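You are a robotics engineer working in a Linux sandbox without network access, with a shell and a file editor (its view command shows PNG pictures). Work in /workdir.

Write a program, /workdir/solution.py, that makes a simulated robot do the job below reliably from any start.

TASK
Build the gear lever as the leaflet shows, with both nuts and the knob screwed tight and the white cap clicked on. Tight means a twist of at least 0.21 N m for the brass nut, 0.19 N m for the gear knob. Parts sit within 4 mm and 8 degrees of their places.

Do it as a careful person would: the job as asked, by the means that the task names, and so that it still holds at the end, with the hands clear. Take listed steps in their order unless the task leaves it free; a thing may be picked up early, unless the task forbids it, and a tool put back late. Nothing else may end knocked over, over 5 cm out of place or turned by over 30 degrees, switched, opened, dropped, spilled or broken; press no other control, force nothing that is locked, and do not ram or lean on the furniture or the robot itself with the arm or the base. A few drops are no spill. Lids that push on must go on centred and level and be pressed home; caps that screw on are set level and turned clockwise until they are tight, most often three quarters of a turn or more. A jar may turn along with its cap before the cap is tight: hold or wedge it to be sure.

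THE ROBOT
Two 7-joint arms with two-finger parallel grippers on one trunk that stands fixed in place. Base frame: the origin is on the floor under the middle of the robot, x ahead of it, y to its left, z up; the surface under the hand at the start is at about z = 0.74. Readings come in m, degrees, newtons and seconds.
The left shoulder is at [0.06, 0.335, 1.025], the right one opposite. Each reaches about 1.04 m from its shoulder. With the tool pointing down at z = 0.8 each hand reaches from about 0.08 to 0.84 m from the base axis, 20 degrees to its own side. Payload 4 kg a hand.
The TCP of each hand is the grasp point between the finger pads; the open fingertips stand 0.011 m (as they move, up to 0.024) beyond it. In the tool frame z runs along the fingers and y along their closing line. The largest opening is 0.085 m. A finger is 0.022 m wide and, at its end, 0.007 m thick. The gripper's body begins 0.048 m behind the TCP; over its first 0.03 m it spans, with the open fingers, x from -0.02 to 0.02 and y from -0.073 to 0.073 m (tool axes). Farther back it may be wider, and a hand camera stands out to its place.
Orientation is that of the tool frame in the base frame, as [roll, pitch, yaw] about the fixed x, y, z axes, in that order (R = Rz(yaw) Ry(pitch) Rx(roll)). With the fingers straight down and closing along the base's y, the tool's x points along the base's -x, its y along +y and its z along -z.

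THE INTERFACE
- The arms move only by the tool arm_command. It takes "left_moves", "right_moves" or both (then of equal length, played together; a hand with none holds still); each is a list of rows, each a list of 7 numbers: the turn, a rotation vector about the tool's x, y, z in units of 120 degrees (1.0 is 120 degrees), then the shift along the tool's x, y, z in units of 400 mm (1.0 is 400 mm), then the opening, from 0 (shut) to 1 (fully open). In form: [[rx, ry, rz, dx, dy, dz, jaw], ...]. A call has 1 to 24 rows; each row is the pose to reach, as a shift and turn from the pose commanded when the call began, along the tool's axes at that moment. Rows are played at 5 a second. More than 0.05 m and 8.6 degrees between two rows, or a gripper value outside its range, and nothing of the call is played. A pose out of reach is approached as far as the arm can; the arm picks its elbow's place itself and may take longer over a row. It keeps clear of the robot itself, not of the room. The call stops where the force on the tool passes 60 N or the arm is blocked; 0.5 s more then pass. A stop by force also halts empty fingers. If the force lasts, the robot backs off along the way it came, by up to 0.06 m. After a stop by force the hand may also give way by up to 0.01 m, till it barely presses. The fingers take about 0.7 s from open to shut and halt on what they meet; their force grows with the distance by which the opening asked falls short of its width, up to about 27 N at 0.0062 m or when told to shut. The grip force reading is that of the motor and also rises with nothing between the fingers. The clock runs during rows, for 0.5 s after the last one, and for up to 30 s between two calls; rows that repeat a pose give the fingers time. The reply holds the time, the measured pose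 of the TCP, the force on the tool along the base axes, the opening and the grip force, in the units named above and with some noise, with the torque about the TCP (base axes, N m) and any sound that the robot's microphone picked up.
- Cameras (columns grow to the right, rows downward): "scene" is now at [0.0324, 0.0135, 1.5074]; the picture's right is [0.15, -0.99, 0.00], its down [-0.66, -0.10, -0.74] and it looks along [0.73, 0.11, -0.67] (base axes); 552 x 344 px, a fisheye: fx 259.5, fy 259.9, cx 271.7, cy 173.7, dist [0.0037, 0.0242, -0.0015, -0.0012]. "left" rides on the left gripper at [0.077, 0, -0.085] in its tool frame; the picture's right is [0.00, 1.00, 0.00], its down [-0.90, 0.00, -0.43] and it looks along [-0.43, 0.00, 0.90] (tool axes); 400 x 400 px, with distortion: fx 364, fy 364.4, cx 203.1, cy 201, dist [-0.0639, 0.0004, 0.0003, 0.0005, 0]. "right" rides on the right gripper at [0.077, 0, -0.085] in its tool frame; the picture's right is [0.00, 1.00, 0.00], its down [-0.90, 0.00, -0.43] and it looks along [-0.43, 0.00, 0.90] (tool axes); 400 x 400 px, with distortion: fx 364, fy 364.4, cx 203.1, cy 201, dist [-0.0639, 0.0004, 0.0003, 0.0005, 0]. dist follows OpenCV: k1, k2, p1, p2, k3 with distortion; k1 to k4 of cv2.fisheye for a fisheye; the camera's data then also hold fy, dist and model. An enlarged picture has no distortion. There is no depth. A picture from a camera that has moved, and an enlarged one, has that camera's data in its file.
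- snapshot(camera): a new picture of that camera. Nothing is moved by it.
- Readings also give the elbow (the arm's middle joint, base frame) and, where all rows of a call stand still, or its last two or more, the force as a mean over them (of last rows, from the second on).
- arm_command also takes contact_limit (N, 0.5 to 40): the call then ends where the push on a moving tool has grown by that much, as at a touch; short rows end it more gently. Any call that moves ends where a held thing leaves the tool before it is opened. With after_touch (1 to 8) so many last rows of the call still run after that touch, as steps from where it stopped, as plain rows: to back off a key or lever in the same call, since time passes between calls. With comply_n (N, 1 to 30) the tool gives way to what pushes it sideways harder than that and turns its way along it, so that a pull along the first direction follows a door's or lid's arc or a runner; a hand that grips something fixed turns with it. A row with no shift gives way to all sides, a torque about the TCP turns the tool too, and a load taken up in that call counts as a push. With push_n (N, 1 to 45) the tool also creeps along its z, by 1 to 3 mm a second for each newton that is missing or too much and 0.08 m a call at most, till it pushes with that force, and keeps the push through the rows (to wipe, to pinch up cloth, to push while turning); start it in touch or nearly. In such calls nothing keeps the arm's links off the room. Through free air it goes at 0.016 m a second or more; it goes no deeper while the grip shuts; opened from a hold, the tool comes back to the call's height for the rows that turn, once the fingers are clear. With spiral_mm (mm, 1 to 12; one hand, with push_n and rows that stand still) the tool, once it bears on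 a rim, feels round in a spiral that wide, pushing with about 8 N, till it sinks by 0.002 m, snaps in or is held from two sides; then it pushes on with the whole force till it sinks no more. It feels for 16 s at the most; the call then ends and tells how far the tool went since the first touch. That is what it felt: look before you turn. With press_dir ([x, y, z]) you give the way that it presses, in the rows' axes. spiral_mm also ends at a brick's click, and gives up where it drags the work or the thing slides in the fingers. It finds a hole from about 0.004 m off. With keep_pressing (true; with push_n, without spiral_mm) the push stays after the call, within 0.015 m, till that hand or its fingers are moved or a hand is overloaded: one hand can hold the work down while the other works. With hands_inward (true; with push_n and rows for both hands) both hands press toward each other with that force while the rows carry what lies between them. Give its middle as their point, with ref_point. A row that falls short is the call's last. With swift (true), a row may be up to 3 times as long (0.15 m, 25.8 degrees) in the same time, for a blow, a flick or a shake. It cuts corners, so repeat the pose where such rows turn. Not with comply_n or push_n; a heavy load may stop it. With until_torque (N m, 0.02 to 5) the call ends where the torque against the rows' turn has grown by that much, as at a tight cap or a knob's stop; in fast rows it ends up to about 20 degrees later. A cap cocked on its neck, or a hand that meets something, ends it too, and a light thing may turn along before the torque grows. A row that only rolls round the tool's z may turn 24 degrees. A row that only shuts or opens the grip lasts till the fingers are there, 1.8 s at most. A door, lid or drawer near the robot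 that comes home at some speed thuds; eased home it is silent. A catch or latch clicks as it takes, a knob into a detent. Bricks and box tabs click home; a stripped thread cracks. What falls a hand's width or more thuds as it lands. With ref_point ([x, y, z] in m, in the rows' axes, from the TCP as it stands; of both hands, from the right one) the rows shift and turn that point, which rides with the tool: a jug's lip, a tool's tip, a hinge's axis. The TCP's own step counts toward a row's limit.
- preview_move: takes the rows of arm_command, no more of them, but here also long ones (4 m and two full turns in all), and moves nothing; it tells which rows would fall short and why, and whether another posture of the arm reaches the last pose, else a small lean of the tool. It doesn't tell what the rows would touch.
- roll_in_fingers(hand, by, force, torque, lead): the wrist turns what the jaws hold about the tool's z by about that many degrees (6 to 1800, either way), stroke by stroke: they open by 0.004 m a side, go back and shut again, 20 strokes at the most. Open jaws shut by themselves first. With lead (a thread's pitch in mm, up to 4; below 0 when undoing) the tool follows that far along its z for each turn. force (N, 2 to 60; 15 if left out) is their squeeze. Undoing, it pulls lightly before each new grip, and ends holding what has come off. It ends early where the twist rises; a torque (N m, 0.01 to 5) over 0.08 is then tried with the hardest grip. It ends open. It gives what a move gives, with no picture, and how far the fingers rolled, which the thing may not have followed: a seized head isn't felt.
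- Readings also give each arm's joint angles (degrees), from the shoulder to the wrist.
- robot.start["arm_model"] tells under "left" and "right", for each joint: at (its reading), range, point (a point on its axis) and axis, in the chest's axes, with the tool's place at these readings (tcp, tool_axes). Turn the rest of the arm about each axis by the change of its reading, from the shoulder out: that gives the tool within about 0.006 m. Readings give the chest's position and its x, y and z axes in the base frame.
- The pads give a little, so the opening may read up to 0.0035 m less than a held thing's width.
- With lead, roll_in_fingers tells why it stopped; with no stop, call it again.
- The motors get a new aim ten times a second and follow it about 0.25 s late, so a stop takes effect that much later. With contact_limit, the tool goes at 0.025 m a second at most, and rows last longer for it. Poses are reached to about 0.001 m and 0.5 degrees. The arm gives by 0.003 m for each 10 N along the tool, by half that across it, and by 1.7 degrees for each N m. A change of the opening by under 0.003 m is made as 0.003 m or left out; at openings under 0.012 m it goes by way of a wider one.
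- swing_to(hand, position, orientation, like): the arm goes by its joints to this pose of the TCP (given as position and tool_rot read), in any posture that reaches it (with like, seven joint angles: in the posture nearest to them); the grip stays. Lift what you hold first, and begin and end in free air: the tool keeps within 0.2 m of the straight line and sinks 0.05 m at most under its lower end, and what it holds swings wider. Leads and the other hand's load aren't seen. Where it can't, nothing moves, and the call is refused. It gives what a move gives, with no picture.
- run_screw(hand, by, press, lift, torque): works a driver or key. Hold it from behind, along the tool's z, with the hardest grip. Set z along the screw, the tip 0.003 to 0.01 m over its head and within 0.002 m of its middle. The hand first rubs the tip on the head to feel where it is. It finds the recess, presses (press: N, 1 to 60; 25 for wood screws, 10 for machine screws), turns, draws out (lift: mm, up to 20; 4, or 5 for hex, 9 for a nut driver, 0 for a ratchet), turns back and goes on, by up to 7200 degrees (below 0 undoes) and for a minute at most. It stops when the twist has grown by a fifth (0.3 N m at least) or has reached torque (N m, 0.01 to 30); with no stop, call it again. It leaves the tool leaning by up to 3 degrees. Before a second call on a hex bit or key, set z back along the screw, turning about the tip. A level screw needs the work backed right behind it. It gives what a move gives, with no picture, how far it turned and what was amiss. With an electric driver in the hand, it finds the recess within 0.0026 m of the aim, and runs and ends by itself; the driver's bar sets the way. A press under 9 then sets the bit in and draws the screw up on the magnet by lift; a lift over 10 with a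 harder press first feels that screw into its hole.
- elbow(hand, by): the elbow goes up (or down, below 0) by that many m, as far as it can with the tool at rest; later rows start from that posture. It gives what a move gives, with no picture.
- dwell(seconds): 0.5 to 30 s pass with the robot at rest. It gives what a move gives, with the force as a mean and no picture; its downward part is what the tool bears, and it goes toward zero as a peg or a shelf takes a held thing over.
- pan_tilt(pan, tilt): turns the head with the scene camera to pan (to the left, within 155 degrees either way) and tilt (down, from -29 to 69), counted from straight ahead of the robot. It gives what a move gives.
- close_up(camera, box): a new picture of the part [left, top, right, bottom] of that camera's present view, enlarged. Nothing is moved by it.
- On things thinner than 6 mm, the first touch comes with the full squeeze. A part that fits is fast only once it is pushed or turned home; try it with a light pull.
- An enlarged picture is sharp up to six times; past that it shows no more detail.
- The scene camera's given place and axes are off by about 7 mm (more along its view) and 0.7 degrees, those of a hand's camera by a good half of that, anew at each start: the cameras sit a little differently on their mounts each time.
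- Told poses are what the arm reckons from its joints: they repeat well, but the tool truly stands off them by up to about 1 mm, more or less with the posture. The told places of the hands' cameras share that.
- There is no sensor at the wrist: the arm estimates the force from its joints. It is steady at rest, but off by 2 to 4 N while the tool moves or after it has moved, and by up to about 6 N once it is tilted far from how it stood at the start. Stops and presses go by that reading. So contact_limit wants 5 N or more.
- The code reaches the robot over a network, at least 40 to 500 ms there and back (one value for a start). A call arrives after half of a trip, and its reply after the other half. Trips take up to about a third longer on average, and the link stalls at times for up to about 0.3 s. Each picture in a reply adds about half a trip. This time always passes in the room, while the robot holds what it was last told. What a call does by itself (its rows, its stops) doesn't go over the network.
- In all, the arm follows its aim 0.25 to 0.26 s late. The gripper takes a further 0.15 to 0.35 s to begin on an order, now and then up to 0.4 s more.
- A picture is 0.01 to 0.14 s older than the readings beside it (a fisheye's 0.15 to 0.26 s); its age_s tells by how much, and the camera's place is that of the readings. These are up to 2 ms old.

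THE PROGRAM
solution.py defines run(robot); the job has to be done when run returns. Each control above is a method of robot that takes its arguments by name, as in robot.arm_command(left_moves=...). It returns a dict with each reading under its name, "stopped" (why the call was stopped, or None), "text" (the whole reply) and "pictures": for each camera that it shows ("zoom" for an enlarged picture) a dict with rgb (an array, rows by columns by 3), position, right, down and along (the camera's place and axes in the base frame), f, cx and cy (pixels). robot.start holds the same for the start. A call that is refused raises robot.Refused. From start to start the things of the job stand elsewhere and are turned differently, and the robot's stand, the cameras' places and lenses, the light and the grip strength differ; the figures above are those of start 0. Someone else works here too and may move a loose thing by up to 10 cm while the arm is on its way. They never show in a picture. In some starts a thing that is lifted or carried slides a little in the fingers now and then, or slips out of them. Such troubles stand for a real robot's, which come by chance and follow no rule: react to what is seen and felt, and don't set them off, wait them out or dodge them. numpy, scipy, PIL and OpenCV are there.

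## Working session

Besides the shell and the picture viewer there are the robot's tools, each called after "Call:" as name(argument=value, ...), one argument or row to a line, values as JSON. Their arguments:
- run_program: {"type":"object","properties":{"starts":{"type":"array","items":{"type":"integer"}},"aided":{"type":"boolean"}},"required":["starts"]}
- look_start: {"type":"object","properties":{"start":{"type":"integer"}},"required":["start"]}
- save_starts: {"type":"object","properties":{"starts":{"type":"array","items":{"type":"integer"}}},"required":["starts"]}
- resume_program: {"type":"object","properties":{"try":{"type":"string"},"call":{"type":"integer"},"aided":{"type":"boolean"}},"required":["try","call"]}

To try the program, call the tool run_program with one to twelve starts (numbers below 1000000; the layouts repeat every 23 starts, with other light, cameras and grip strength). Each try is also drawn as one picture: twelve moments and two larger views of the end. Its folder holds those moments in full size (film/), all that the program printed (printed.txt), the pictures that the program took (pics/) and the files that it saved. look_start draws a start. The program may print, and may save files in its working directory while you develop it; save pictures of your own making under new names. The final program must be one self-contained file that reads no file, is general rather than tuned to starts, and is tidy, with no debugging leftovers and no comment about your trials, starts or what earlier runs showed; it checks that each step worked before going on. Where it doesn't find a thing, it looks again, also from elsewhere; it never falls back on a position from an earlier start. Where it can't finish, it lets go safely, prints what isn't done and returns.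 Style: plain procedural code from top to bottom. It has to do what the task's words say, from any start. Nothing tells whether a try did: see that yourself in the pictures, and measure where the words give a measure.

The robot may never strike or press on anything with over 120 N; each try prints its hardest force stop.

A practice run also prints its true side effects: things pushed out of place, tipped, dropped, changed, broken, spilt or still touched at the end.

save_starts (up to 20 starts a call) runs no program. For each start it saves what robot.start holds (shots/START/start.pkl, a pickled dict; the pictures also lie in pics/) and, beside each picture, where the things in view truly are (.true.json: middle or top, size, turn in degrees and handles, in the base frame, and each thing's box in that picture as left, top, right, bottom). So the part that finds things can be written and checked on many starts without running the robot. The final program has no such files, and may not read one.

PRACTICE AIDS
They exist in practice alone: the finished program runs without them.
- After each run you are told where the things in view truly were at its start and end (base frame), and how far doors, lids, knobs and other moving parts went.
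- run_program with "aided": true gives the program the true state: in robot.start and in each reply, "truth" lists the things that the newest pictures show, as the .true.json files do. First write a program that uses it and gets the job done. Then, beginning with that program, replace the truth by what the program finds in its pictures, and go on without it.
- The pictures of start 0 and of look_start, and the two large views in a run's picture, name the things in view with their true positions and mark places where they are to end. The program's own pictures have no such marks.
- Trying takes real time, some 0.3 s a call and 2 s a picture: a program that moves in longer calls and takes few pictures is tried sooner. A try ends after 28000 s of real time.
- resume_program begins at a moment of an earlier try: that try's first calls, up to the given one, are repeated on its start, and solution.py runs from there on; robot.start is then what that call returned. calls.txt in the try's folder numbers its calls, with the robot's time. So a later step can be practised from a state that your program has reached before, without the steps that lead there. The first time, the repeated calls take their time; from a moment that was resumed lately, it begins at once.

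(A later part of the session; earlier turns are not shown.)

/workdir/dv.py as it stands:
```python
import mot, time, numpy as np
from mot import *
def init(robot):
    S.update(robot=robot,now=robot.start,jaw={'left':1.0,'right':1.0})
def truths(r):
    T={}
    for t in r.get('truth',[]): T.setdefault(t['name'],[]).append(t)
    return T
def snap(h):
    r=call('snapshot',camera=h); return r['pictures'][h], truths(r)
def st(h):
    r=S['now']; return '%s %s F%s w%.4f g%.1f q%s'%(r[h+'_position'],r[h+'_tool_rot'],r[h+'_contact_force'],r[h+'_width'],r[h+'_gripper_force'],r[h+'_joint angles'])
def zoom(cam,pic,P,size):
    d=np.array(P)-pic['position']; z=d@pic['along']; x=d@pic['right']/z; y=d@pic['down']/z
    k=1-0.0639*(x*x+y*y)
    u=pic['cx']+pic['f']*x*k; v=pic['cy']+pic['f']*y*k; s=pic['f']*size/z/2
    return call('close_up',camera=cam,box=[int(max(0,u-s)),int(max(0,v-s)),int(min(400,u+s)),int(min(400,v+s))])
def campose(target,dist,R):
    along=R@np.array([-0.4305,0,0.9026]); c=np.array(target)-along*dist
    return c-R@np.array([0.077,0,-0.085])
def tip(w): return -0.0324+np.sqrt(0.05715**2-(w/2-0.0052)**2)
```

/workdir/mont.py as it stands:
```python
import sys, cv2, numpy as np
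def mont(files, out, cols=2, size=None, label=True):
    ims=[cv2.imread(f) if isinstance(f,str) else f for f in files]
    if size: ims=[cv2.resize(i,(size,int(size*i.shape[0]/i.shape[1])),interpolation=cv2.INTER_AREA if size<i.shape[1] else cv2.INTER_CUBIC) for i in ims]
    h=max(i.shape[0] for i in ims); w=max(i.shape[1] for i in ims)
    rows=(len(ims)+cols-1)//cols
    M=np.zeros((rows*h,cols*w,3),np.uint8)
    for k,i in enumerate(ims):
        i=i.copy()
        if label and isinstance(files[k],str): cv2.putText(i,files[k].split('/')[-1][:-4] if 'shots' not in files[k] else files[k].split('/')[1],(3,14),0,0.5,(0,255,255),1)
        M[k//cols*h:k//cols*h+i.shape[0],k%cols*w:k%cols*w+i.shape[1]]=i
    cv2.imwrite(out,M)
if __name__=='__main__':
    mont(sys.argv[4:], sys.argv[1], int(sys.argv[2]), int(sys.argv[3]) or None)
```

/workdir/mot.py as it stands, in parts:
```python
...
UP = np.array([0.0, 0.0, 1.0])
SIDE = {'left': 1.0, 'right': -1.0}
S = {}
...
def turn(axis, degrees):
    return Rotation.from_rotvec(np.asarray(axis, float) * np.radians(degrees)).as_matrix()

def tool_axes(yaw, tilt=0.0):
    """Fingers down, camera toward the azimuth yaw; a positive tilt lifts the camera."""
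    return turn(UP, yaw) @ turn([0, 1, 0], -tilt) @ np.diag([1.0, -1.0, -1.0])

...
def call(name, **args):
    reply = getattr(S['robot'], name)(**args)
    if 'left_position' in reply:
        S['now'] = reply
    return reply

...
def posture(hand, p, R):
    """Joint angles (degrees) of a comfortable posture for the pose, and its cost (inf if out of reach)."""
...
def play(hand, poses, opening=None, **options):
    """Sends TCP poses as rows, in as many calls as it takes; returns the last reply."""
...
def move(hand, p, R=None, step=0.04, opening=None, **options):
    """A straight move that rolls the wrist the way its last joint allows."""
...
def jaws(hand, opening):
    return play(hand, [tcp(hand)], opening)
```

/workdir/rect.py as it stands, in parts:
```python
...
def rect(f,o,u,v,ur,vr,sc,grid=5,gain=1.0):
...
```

Call:
run_program(
  starts=[7],
  aided=true,
)

```text
start 7: the program ran to its end; ended at 198 s after 109 calls; force stops 0; side effects: none; picture: runs/005_start7/film.png
truly, at the start (base frame, m): lever housing middle [0.602, -0.124, 0.792], turned 103.0 degrees; gear lever middle [0.757, 0.282, 0.752], turned 31.0 degrees; cream ball seat middle [0.534, 0.061, 0.759], turned -92.0 degrees; blue ball seat middle [0.611, 0.229, 0.759], turned -16.0 degrees; rubber cushion middle [0.514, 0.233, 0.754], turned -77.0 degrees; cover plate middle [0.675, 0.094, 0.766], turned -92.0 degrees; cover spacer middle [0.622, 0.032, 0.768], turned -150.0 degrees; cover spacer middle [0.62, 0.094, 0.768], turned -144.0 degrees; lever boot middle [0.583, -0.29, 0.766], turned 85.0 degrees; reverse collar middle [0.581, -0.433, 0.758], turned -87.0 degrees; collar spring middle [0.691, -0.436, 0.759], turned -175.0 degrees; brass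 nut middle [0.704, -0.288, 0.757], turned -126.0 degrees; brass nut middle [0.54, -0.35, 0.757], turned 101.0 degrees; gear knob middle [0.686, -0.365, 0.77], turned -90.0 degrees; gate cap middle [0.643, -0.464, 0.755], turned -57.0 degrees; second yellow parts board middle [0.608, -0.405, 0.751], turned -90.0 degrees
truly, at the end (base frame, m): lever housing middle [0.602, -0.124, 0.792], turned 103.0 degrees; gear lever middle [0.757, 0.282, 0.752], turned 31.0 degrees; cream ball seat middle [0.534, 0.061, 0.759], turned -92.0 degrees; blue ball seat middle [0.611, 0.229, 0.759], turned -16.0 degrees; rubber cushion middle [0.514, 0.233, 0.754], turned -77.0 degrees; cover plate middle [0.675, 0.094, 0.766], turned -92.0 degrees; cover spacer middle [0.622, 0.032, 0.768], turned -150.0 degrees; cover spacer middle [0.62, 0.094, 0.768], turned -144.0 degrees; lever boot middle [0.581, -0.29, 0.766], turned 85.0 degrees; reverse collar middle [0.581, -0.432, 0.758], turned -86.0 degrees; collar spring middle [0.691, -0.436, 0.759], turned -175.0 degrees; brass nut middle [0.704, -0.287, 0.757], turned -126.0 degrees; brass nut middle [0.54, -0.35, 0.757], turned 101.0 degrees; gear knob middle [0.686, -0.365, 0.77], turned -90.0 degrees; gate cap middle [0.644, -0.463, 0.755], turned -58.0 degrees; second yellow parts board middle [0.608, -0.405, 0.751], turned -90.0 degrees
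.7, 56.2, 16.3, 64.3, 77.8]
[0.4492, -0.0485, 1.0173] [-180.0, -44.8, 89.8] F[1.3, 0.8, -2.8] w0.0275 g31.3 q[-26.8, 28.1, -50.9, 105.5, -30.2, 44.6, 91.9]
[0.4505, -0.0468, 1.0172] [135.4, -7.0, 172.9] F[1.5, 0.4, -3.1] w0.0275 g31.0 q[-35.7, 38.7, -71.1, 105.0, -6.5, 39.4, 150.8]
[0.4496, -0.0551, 1.0004] [83.0, -90.0, -172.8] F[2.1, 0.6, -5.6] w0.0275 g30.4 q[-46.9, 80.1, -72.1, 115.9, -40.8, 30.3, 133.8]
reverse collar {'name': 'reverse collar', 'centre': [0.581, -0.433, 0.758], 'size': [0.034, 0.034, 0.016], 'yaw': -87.0, 'tilt': 0, 'foot_top_z': [0.75, 0.766]} [ 0.581      -0.433       0.78451853] [0.581, -0.4332, 0.7838] [-180.0, -0.2, 89.8] F[1.0, 0.7, 1.0] w0.0341 g30.9 q[-21.9, 48.5, -18.0, 87.1, 18.1, 47.3, 87.1]
[0.4494, -0.0485, 1.0178] [179.8, -44.8, 90.1] F[-0.3, 1.0, -3.7] w0.0341 g30.2 q[-26.1, 27.7, -49.7, 105.4, -31.2, 45.1, 92.9]
[0.4505, -0.0489, 1.0184] [135.6, -7.3, 172.8] F[1.4, 1.0, -2.4] w0.0341 g30.6 q[-35.5, 37.8, -69.9, 104.7, -8.5, 40.2, 152.3]
[0.4497, -0.0567, 1.0004] [27.7, -89.8, -117.6] F[1.5, -0.2, -3.4] w0.0341 g30.4 q[-46.6, 78.8, -70.5, 115.9, -43.9, 31.9, 136.6]
gate cap {'name': 'gate cap', 'centre': [0.643, -0.464, 0.755], 'size': [0.03, 0.03, 0.011], 'yaw': -57.0, 'tilt': 0, 'foot_top_z': [0.75, 0.761]} [ 0.643      -0.464       0.77890349] [0.6439, -0.4645, 0.7793] [-179.9, -0.2, 89.9] F[2.2, 2.0, 0.5] w0.0299 g31.5 q[-23.6, 56.8, -21.7, 70.0, 21.4, 57.2, 89.2]
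[0.4481, -0.0472, 1.0154] [-179.9, -44.7, 90.0] F[2.0, 1.0, -2.4] w0.0299 g30.6 q[-28.4, 29.7, -54.4, 105.5, -26.9, 43.4, 89.1]
[0.4516, -0.0467, 1.0167] [135.4, -6.9, 172.9] F[1.8, -0.1, -2.3] w0.0299 g31.0 q[-36.6, 41.2, -74.5, 104.8, -0.8, 39.1, 145.7]
[0.4497, -0.054, 0.9999] [9.5, -89.8, -99.3] F[2.2, -1.6, -4.4] w0.0299 g31.1 q[-47.4, 83.2, -75.0, 115.9, -34.5, 27.8, 128.1]
gear knob {'name': 'gear knob', 'centre': [0.686, -0.365, 0.77], 'size': [0.043, 0.043, 0.04], 'yaw': -90.0, 'tilt': 0, 'foot_top_z': [0.75, 0.79]} [ 0.686     -0.365      0.7933762] [0.6863, -0.3651, 0.7943] [-179.8, 0.0, 90.1] F[1.1, 3.1, -0.1] w0.0429 g30.4 q[-13.7, 59.6, -24.5, 61.0, 23.4, 64.0, 80.0]
[0.449, -0.0467, 1.0154] [-179.9, -45.1, 89.7] F[2.2, -0.5, -3.4] w0.0429 g30.4 q[-31.6, 32.5, -60.4, 105.6, -21.3, 41.2, 84.0]
[0.451, -0.0466, 1.0173] [135.4, -6.7, 172.9] F[1.9, 0.4, -4.1] w0.0429 g30.4 q[-37.7, 45.0, -79.9, 105.0, 8.6, 39.1, 137.1]
[0.4494, -0.053, 0.9998] [-113.6, -89.8, 24.0] F[2.7, -0.8, -6.8] w0.0429 g30.7 q[-47.9, 86.3, -78.7, 115.7, -24.2, 25.4, 117.9]
```

```bash
cd /workdir; cat runs/005*/printed.txt | sed -e "s/{.*}//" | cut -c1-150 | head -8;  python3 mont.py /tmp/m.png 6 300 $(ls runs/005*/pics/*zoom.png | head -24)
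```

```text
[0.6292, -0.1394, 0.9317] [-179.7, -24.8, 149.7] F[2.0, 2.5, 0.4] w0.0851 g0.1 q[8.7, 64.7, -8.9, 24.4, -9.3, 109.2, 134.2]
[0.5867, -0.0377, 0.9074] [180.0, 24.8, 100.1] F[0.1, 1.5, 0.8] w0.0851 g0.0 q[45.3, 56.3, 15.9, 47.3, 9.2, 88.2, 63.9]
[0.6554, -0.1014, 0.9179] [179.5, 13.3, 24.0] F[3.2, 0.3, 0.1] w0.0851 g0.1 q[22.0, 72.8, 17.6, 3.7, -15.8, 116.8, 3.8]
[0.4494, 0.0455, 1.1218] [-179.7, 19.3, 90.0] F[1.0, -0.6, -1.7] w0.0851 g0.1 q[28.8, 16.1, 5.6, 76.7, -19.6, 80.1, -111.3]
lever boot  [ 0.583      -0.29        0.77356927] [0.5825, -0.2901, 0.7745] [-180.0, -0.1, 90.2] F[0.5, 1.6, 2.0] w0.0405 g29.7 q[6.9, 46.9, 4.5, 89.6
[0.4505, -0.0354, 1.0057] [-179.9, -45.2, 89.7] F[2.3, 1.1, -2.8] w0.0405 g29.7 q[-1.8, 22.1, -16.7, 106.9, -50.3, 52.3, 108.8]
[0.4502, -0.0356, 1.0047] [135.5, -7.0, 173.1] F[0.5, 0.5, -2.7] w0.0400 g28.9 q[-21.5, 28.3, -45.7, 106.0, -34.0, 43.3, 175.4]
[0.4507, -0.0372, 0.9998] [-168.7, -90.0, 78.6] F[0.6, 0.3, -3.8] w0.0400 g29.5 q[-42.2, 74.0, -65.4, 116.2, -56.4, 34.8, 147.2]
```

View /tmp/m.png

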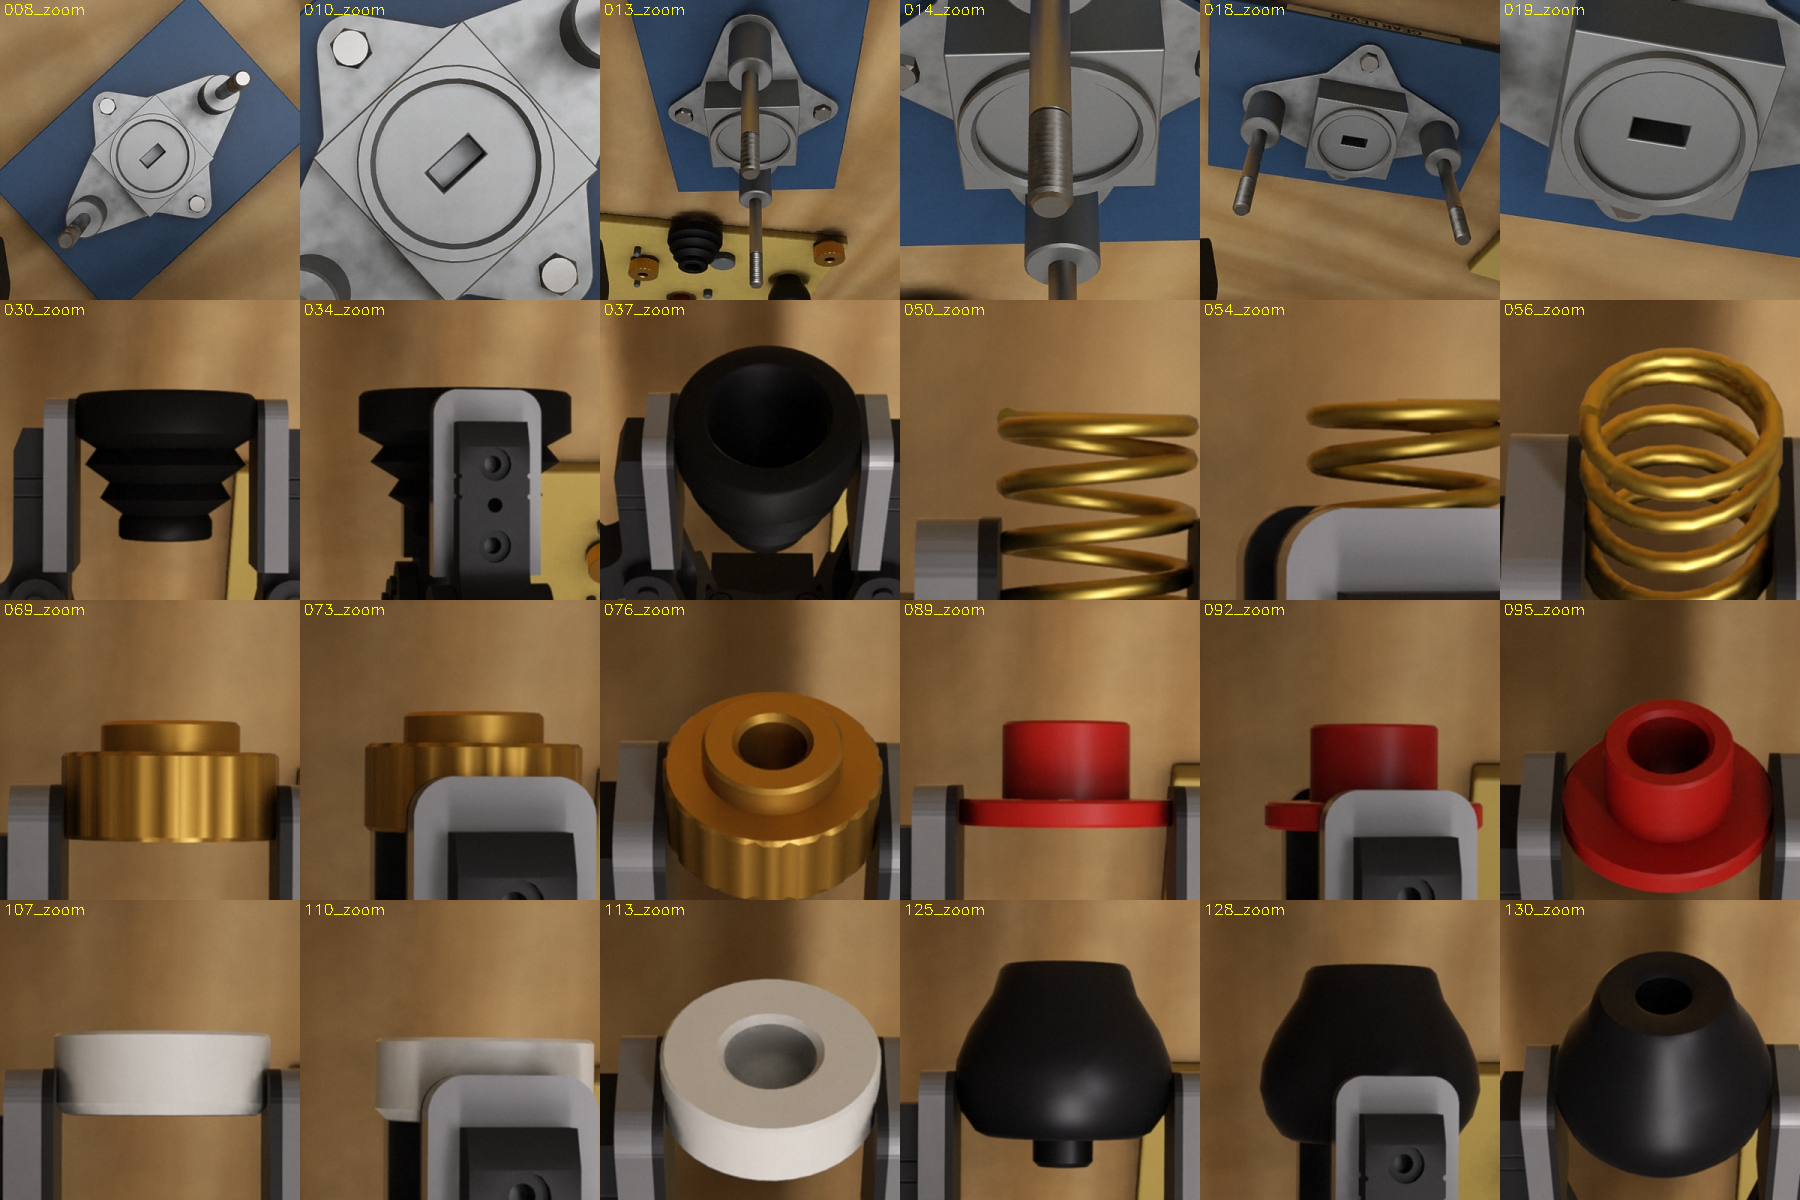

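```bash
cd /workdir && cat > /tmp/a.py <<'EOF'
import sys; sys.path.insert(0,'/workdir')
from rect import *
from mot import *
from mont import mont
ims=[]
def one(d,n,h,roll,ur,vr,sc,g=2,gain=1.5):
    sg=SIDE[h]; R=tool_axes(-90*sg,45); P=[0.45,0.03*sg,1.0]
    ims.append(rect(d+n+'_zoom.png',P,[1,0,0],-R[:,2],ur,vr,sc,g,gain))
d='runs/005_start7/pics/'
for n in ('030','034','125'): one(d,n,'right',0,(-28,28),(-26,26),10,gain=2)
for n in ('050','069','089'): one(d,n,'right',0,(-22,18),(-18,16),14)
mont(ims,'/tmp/m.png',3)
ims=[]
d='runs/004_start5/pics/'
one(d,'105','left',0,(-20,20),(-85,85),6,5); one(d,'107','left',0,(-20,20),(-85,85),6,5)
mont(ims,'/tmp/m2.png',2)
EOF
python3 /tmp/a.py
```

```text
(no output)
```

View /tmp/m.png

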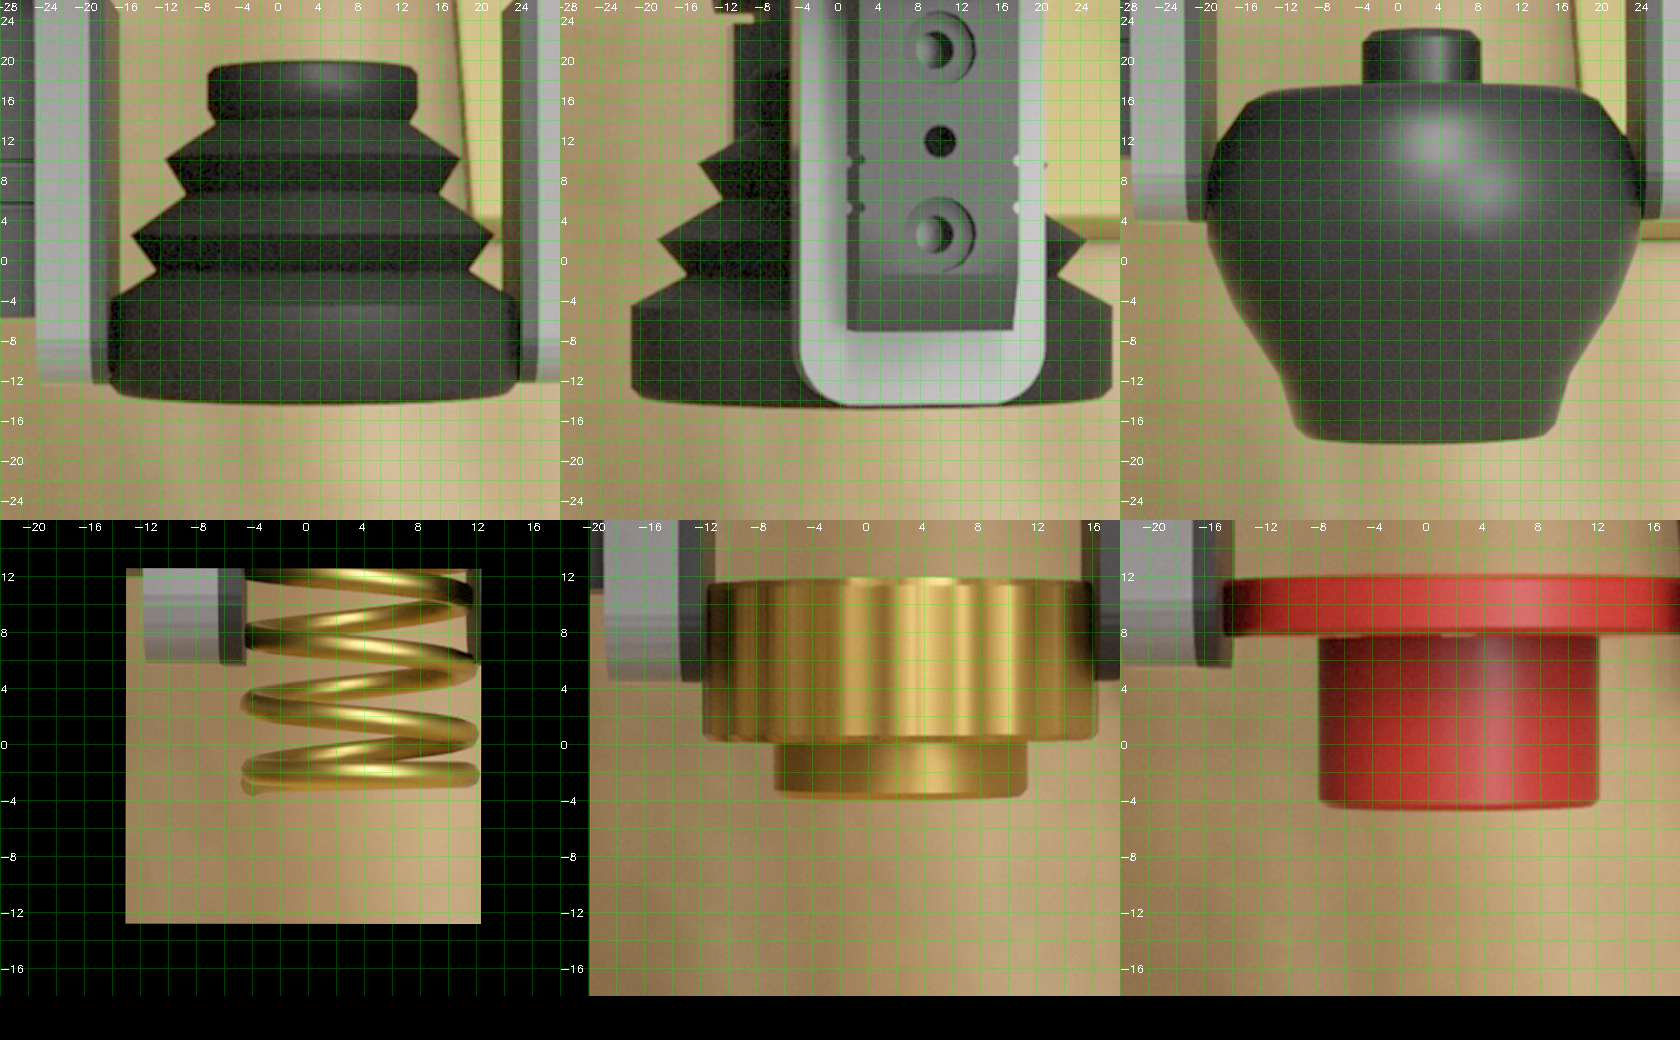

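View /tmp/m2.png

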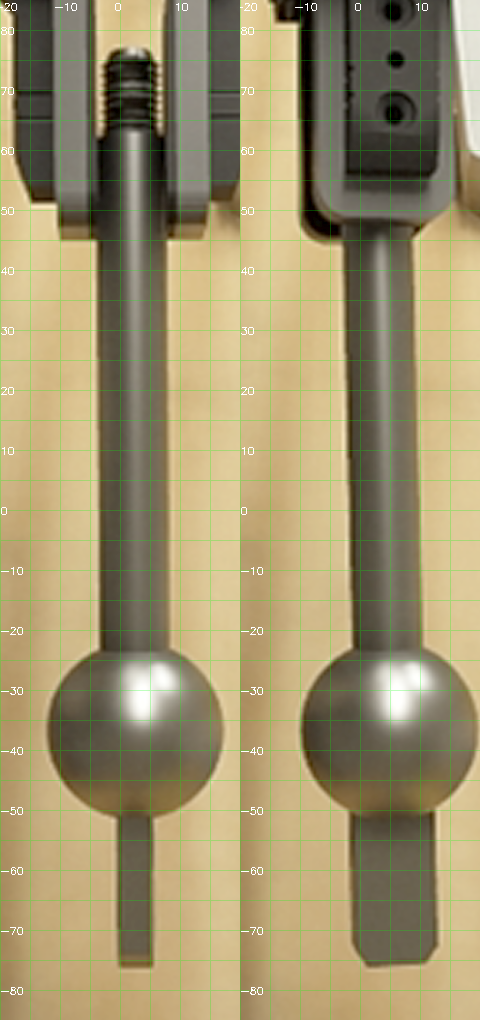

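```bash
cd /workdir
cat > solution.py <<'EOF'
import sys, os, pickle
sys.path.insert(0,'/workdir')
from dv import *
def run(robot):
    init(robot)
    T=truths(robot.start); log=[]; TT=list(robot.start['truth'])
    def keep(tag,h,r):
        p=dict(list(r['pictures'].values())[0]); p['tag']=tag; p['hand']=h; p['truth']=r.get('truth'); p['now']={k:v for k,v in r.items() if k.startswith(h+'_')} or {k:v for k,v in S['now'].items() if k.startswith(h+'_')}; log.append(p); return p
    R=tool_axes(0,25.5)
    for h,sg in SIDE.items():
        move(h,campose([0.66,0.45*sg,0.75],0.45,R),R)
    for h,sg in SIDE.items():
        for y in (0.45,0.25,0.05):
            move(h,campose([0.66,y*sg,0.75],0.45,R),R)
            r=call('snapshot',camera=h); keep('wide',h,r); T.update(truths(r))
            for b in ([0,0,204,204],[196,0,400,204],[0,196,204,400],[196,196,400,400]):
                keep('quad',h,call('close_up',camera=h,box=b))
        c=np.array(T['lever housing'][0]['centre'])
        az=np.degrees(np.arctan2(c[1]-0.335*sg,c[0]-0.06))
        for roll,lean in ((0,35),(-100*sg,20),(100*sg,20),(0,5)):
            R2=tool_axes(az,lean)@turn(UP,roll)
            p=campose(c,0.27,R2); move(h,p,R2); print(h,roll,posture(h,p,R2),st(h))
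            pic=keep('hwide',h,call('snapshot',camera=h)); keep('housing',h,zoom(h,pic,c,0.17))
        move(h,campose([0.56,0.45*sg,0.75],0.45,R),R)
    call('pan_tilt',pan=0,tilt=48)
    keep('scene','scene',call('snapshot',camera='scene'))
    for u in (140,228,316): keep('scenezoom','scene',call('close_up',camera='scene',box=[u,115,u+96,211]))
    pickle.dump(log,open('log.pkl','wb'))
EOF
```

```text
(no output)
```

Call:
run_program(
  starts=[0,1,2,3,4,5,6,7,8,9,10,11],
  aided=true,
)

```text
start 0: the program ran to its end; ended at 67 s after 73 calls; force stops 0; side effects: none; picture: runs/006_start0/film.png
truly, at the start (base frame, m): lever housing middle [0.644, -0.009, 0.792], turned -79.0 degrees; gear lever middle [0.592, 0.34, 0.762], turned 132.0 degrees; cream ball seat middle [0.543, 0.189, 0.759], turned -84.0 degrees; blue ball seat middle [0.535, 0.263, 0.759], turned -84.0 degrees; rubber cushion middle [0.527, 0.338, 0.754], turned -84.0 degrees; cover plate middle [0.677, 0.21, 0.766], turned -97.0 degrees; cover spacer middle [0.63, 0.354, 0.768], turned 50.0 degrees; cover spacer middle [0.693, 0.368, 0.768], turned 169.0 degrees; lever boot middle [0.636, -0.151, 0.766], turned 83.0 degrees; reverse collar middle [0.712, -0.314, 0.758], turned -172.0 degrees; collar spring middle [0.573, -0.189, 0.759], turned 138.0 degrees; brass nut middle [0.537, -0.297, 0.757], turned -144.0 degrees; brass nut middle [0.633, -0.255, 0.757], turned 77.0 degrees; gear knob middle [0.779, -0.2, 0.761], turned -86.0 degrees; gate cap middle [0.694, -0.262, 0.755], turned -62.0 degrees; second yellow parts board middle [0.608, -0.255, 0.751], turned -90.0 degrees
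truly, at the end (base frame, m): lever housing middle [0.644, -0.009, 0.792], turned -79.0 degrees; gear lever middle [0.592, 0.34, 0.762], turned 132.0 degrees; cream ball seat middle [0.543, 0.189, 0.759], turned -84.0 degrees; blue ball seat middle [0.535, 0.263, 0.759], turned -84.0 degrees; rubber cushion middle [0.527, 0.338, 0.754], turned -84.0 degrees; cover plate middle [0.677, 0.21, 0.766], turned -97.0 degrees; lever boot middle [0.636, -0.151, 0.766], turned 83.0 degrees; reverse collar middle [0.712, -0.314, 0.758], turned -172.0 degrees; collar spring middle [0.573, -0.189, 0.759], turned 138.0 degrees; brass nut middle [0.537, -0.297, 0.757], turned -144.0 degrees; brass nut middle [0.633, -0.255, 0.757], turned 77.0 degrees; gear knob middle [0.779, -0.2, 0.761], turned -86.0 degrees; gate cap middle [0.694, -0.262, 0.755], turned -62.0 degrees; folded work t-shirt middle [0.637, -0.544, 0.769], turned -89.0 degrees; blue work t-shirt middle [0.654, 0.607, 0.788], its own corners (two of the hem, then the upper outer ends) [[0.67, 0.631, 0.811], [0.564, 0.581, 0.745], [0.64, 0.624, 0.745], [0.718, 0.49, 0.745]], the middle of its top edge [0.669, 0.562, 0.75], 13% lying open; folded work t-shirt middle [0.654, -0.539, 0.749], turned -91.0 degrees
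left 0 (array([  3.46047676,  33.20253734, -40.58883805, 101.12393293,
        57.50130175,  26.16944255, -49.0726746 ]), np.float64(0.0025000000000000005)) [0.5936, 0.0204, 0.9442] [-179.9, -35.0, -30.4] F[-0.1, 0.4, 2.1] w0.0853 g0.0 q[28.3, 27.9, -2.3, 101.4, 3.5, 15.7, -2.7]
left -100.0 (array([   5.43720322,   37.70085022,  -35.53417916,   83.71073785,
         29.52843954,   46.67710594, -117.91758193]), np.float64(0.0025000000000000005)) [0.6113, 0.055, 0.9384] [160.5, 3.4, 68.9] F[-1.3, 0.9, 0.4] w0.0853 g0.0 q[40.1, 34.7, 24.1, 84.6, -23.1, 45.3, -78.0]
left 100.0 (array([ 14.08133438,  37.70085022, -35.53417916,  83.71073785,
        33.22456646,  47.84293535,  71.44873275]), np.float64(0.0025000000000000005)) [0.5721, -0.0114, 0.9387] [-160.2, 3.5, -130.0] F[-0.8, 1.6, -0.3] w0.0853 g0.1 q[19.0, 36.1, -25.6, 83.8, 24.7, 44.8, 78.1]
left 0 (array([ 25.62069173,  60.46293954, -24.52636272,  26.15055122,
        21.76648152,  90.39944833,  -5.68470014]), np.float64(0.792382769583026)) [0.6651, -0.0218, 0.9535] [-179.8, -4.9, -30.7] F[0.0, 1.9, 1.7] w0.0853 g0.1 q[29.3, 59.0, -3.8, 27.6, 3.4, 88.7, -0.4]
right 0 (array([  1.16527834,  32.42376011, -41.50179028, 102.85728078,
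        58.84493191,  25.80953702, -50.71735958]), np.float64(0.0025000000000000005)) [0.593, -0.0372, 0.9452] [-179.8, -35.1, 28.7] F[1.4, -1.6, 3.3] w0.0853 g0.1 q[12.4, 29.0, -23.0, 102.6, 37.8, 18.2, -33.3]
right 100.0 (array([   3.15800389,   36.78415151,  -36.30598335,   85.6859075 ,
         29.9004454 ,   45.91022814, -118.55760794]), np.float64(0.0025000000000000005)) [0.6099, -0.0725, 0.9387] [-160.3, 3.2, -70.0] F[0.1, -0.2, 0.6] w0.0853 g0.1 q[20.4, 32.7, -6.0, 85.9, 2.9, 41.6, -97.2]
right -100.0 (array([ 11.95565907,  36.78415151, -36.30598335,  85.6859075 ,
        33.68574346,  47.13332402,  70.56817109]), np.float64(0.0025000000000000005)) [0.5719, -0.0052, 0.9384] [160.1, 3.3, 128.6] F[-0.5, -1.7, 2.9] w0.0853 g0.1 q[3.8, 42.8, -52.3, 85.3, 48.2, 52.7, 61.5]
right 0 (array([ 23.16288772,  58.15040147, -25.12234593,  31.5535021 ,
        21.75908294,  87.74187455,  -6.84032837]), np.float64(0.3595001345126244)) [0.6665, 0.0032, 0.9542] [-179.9, -4.9, 29.2] F[-0.8, 0.6, 1.6] w0.0853 g0.1 q[21.6, 59.1, -30.2, 31.6, 26.2, 88.0, -7.7]

start 1: the program ran to its end; ended at 80 s after 73 calls; force stops 0; side effects: none; picture: runs/006_start1/film.png
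truly, at the start (base frame, m): lever housing middle [0.691, -0.127, 0.792], turned -31.0 degrees; gear lever middle [0.698, 0.217, 0.761], turned 125.0 degrees; cream ball seat middle [0.575, 0.017, 0.756], turned 20.0 degrees; blue ball seat middle [0.577, 0.146, 0.759], turned -101.0 degrees; rubber cushion middle [0.591, 0.22, 0.754], turned -101.0 degrees; cover plate middle [0.777, 0.159, 0.756], turned 97.0 degrees; cover spacer middle [0.623, 0.086, 0.768], turned 151.0 degrees; lever boot middle [0.705, -0.335, 0.766], turned -102.0 degrees; reverse collar middle [0.634, -0.408, 0.758], turned 154.0 degrees; collar spring middle [0.731, -0.275, 0.759], turned -155.0 degrees; brass nut middle [0.57, -0.4, 0.757], turned -140.0 degrees; brass nut middle [0.765, -0.338, 0.757], turned -27.0 degrees; gear knob middle [0.854, -0.471, 0.76], turned 3.0 degrees; gate cap middle [0.699, -0.444, 0.755], turned -100.0 degrees; blue work t-shirt middle [0.704, 0.457, 0.788], its own corners (two of the hem, then the upper outer ends) [[0.72, 0.481, 0.811], [0.614, 0.431, 0.745], [0.69, 0.474, 0.745], [0.768, 0.34, 0.745]], the middle of its top edge [0.719, 0.412, 0.75], 13% lying open; second yellow parts board middle [0.662, -0.388, 0.751], turned -94.0 degrees
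truly, at the end (base frame, m): lever housing middle [0.691, -0.127, 0.792], turned -31.0 degrees; gear lever middle [0.698, 0.217, 0.761], turned 125.0 degrees; cream ball seat middle [0.575, 0.017, 0.756], turned 20.0 degrees; blue ball seat middle [0.577, 0.146, 0.759], turned -101.0 degrees; rubber cushion middle [0.591, 0.22, 0.754], turned -101.0 degrees; cover plate middle [0.777, 0.159, 0.756], turned 97.0 degrees; cover spacer middle [0.623, 0.086, 0.768], turned 151.0 degrees; cover spacer middle [0.71, 0.021, 0.768], turned -102.0 degrees; lever boot middle [0.705, -0.335, 0.766], turned -102.0 degrees; reverse collar middle [0.634, -0.408, 0.758], turned 154.0 degrees; collar spring middle [0.731, -0.275, 0.759], turned -155.0 degrees; brass nut middle [0.57, -0.4, 0.757], turned -140.0 degrees; brass nut middle [0.765, -0.338, 0.757], turned -27.0 degrees; gear knob middle [0.854, -0.471, 0.76], turned 3.0 degrees; gate cap middle [0.699, -0.444, 0.755], turned -100.0 degrees; blue work t-shirt middle [0.704, 0.457, 0.788], its own corners (two of the hem, then the upper outer ends) [[0.72, 0.481, 0.811], [0.614, 0.431, 0.745], [0.69, 0.474, 0.745], [0.768, 0.34, 0.745]], the middle of its top edge [0.719, 0.412, 0.75], 13% lying open
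left 0 (array([ 18.69658956,  43.20779278, -32.1949656 ,  78.68369662,
        42.70755038,  32.57360462, -30.81363937]), np.float64(0.0025000000000000005)) [0.6432, -0.0915, 0.9445] [179.6, -35.0, -36.0] F[0.1, 0.6, 1.8] w0.0851 g0.0 q[25.3, 41.0, -18.2, 79.0, 24.4, 27.8, -17.7]
left -100.0 (array([  21.02930297,   50.10285655,  -28.2569176 ,   56.37162624,
         25.23518829,   58.27891089, -109.88215183]), np.float64(0.0025000000000000005)) [0.6653, -0.0607, 0.9394] [160.4, 3.4, 63.1] F[-1.0, 1.2, 1.5] w0.0851 g0.1 q[33.1, 47.6, 2.2, 56.7, -3.8, 55.9, -94.0]
left 100.0 (array([ 28.2133564 ,  50.10285655, -28.2569176 ,  56.37162624,
        28.02768682,  58.8725486 ,  81.90985452]), np.float64(0.0025000000000000005)) [0.6195, -0.122, 0.9377] [-160.3, 3.7, -135.5] F[-0.9, 2.4, 0.9] w0.0851 g0.0 q[24.5, 52.5, -37.9, 56.5, 37.7, 60.7, 77.5]
left 0 (None, inf) [0.6688, -0.1321, 0.9456] [-171.4, -8.4, -81.4] F[-1.1, 0.9, 1.4] w0.0851 g0.1 q[36.9, 71.9, -28.1, 2.3, 28.3, 94.1, 42.8]
right 0 (array([-10.25208697,  32.04232646, -41.96812739, 103.70591532,
        59.50987791,  25.6412643 , -51.53208743]), np.float64(0.0025000000000000005)) [0.636, -0.1463, 0.9446] [179.8, -34.8, 18.4] F[3.2, 3.6, -2.8] w0.0851 g0.1 q[-5.3, 30.7, -32.9, 102.8, 50.0, 21.7, -42.9]
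right 100.0 (array([  -8.24896718,   36.33663599,  -36.69926644,   86.64814647,
         30.08402489,   45.54077828, -118.87186688]), np.float64(0.0025000000000000005)) [0.645, -0.1824, 0.9384] [-160.2, 3.3, -81.2] F[1.4, 2.6, -1.7] w0.0851 g0.0 q[2.3, 33.4, -17.5, 86.6, 13.0, 41.8, -105.4]
right -100.0 (array([  0.62666931,  36.33663599, -36.69926644,  86.64814647,
        33.91419422,  46.79282618,  70.13251421]), np.float64(0.0025000000000000005)) [0.6218, -0.1094, 0.9394] [160.2, 3.4, 117.6] F[1.5, 1.7, -2.2] w0.0851 g0.1 q[-11.0, 46.9, -62.2, 85.6, 56.7, 58.0, 56.2]
right 0 (array([ 11.7247099 ,  57.13049262, -25.40705636,  33.91432682,
        21.76921498,  86.59327797,  -7.346585  ]), np.float64(0.2119285172250134)) [0.7141, -0.1188, 0.953] [-179.8, -4.9, 18.0] F[-2.0, 0.9, -1.0] w0.0851 g0.0 q[8.1, 59.5, -39.9, 34.0, 34.4, 88.1, -11.1]

start 2: the program ran to its end; ended at 82 s after 73 calls; force stops 0; side effects: none; picture: runs/006_start2/film.png
truly, at the start (base frame, m): lever housing middle [0.678, -0.061, 0.792], turned 175.0 degrees; gear lever middle [0.732, 0.174, 0.762], turned 158.0 degrees; cream ball seat middle [0.663, 0.123, 0.759], turned -94.0 degrees; blue ball seat middle [0.668, 0.198, 0.759], turned -94.0 degrees; rubber cushion middle [0.756, 0.286, 0.754], turned -150.0 degrees; cover plate middle [0.663, 0.278, 0.763], turned 169.0 degrees; cover spacer middle [0.774, 0.161, 0.768], turned -27.0 degrees; cover spacer middle [0.796, 0.103, 0.768], turned -175.0 degrees; lever boot middle [0.83, -0.367, 0.764], turned 47.0 degrees; reverse collar middle [0.741, -0.349, 0.758], turned -161.0 degrees; collar spring middle [0.665, -0.286, 0.759], turned 12.0 degrees; brass nut middle [0.637, -0.243, 0.757], turned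 33.0 degrees; brass nut middle [0.633, -0.345, 0.757], turned -90.0 degrees; gear knob middle [0.784, -0.24, 0.77], turned 151.0 degrees; gate cap middle [0.739, -0.411, 0.755], turned -52.0 degrees; first yellow parts board middle [0.738, 0.194, 0.755], turned -94.0 degrees
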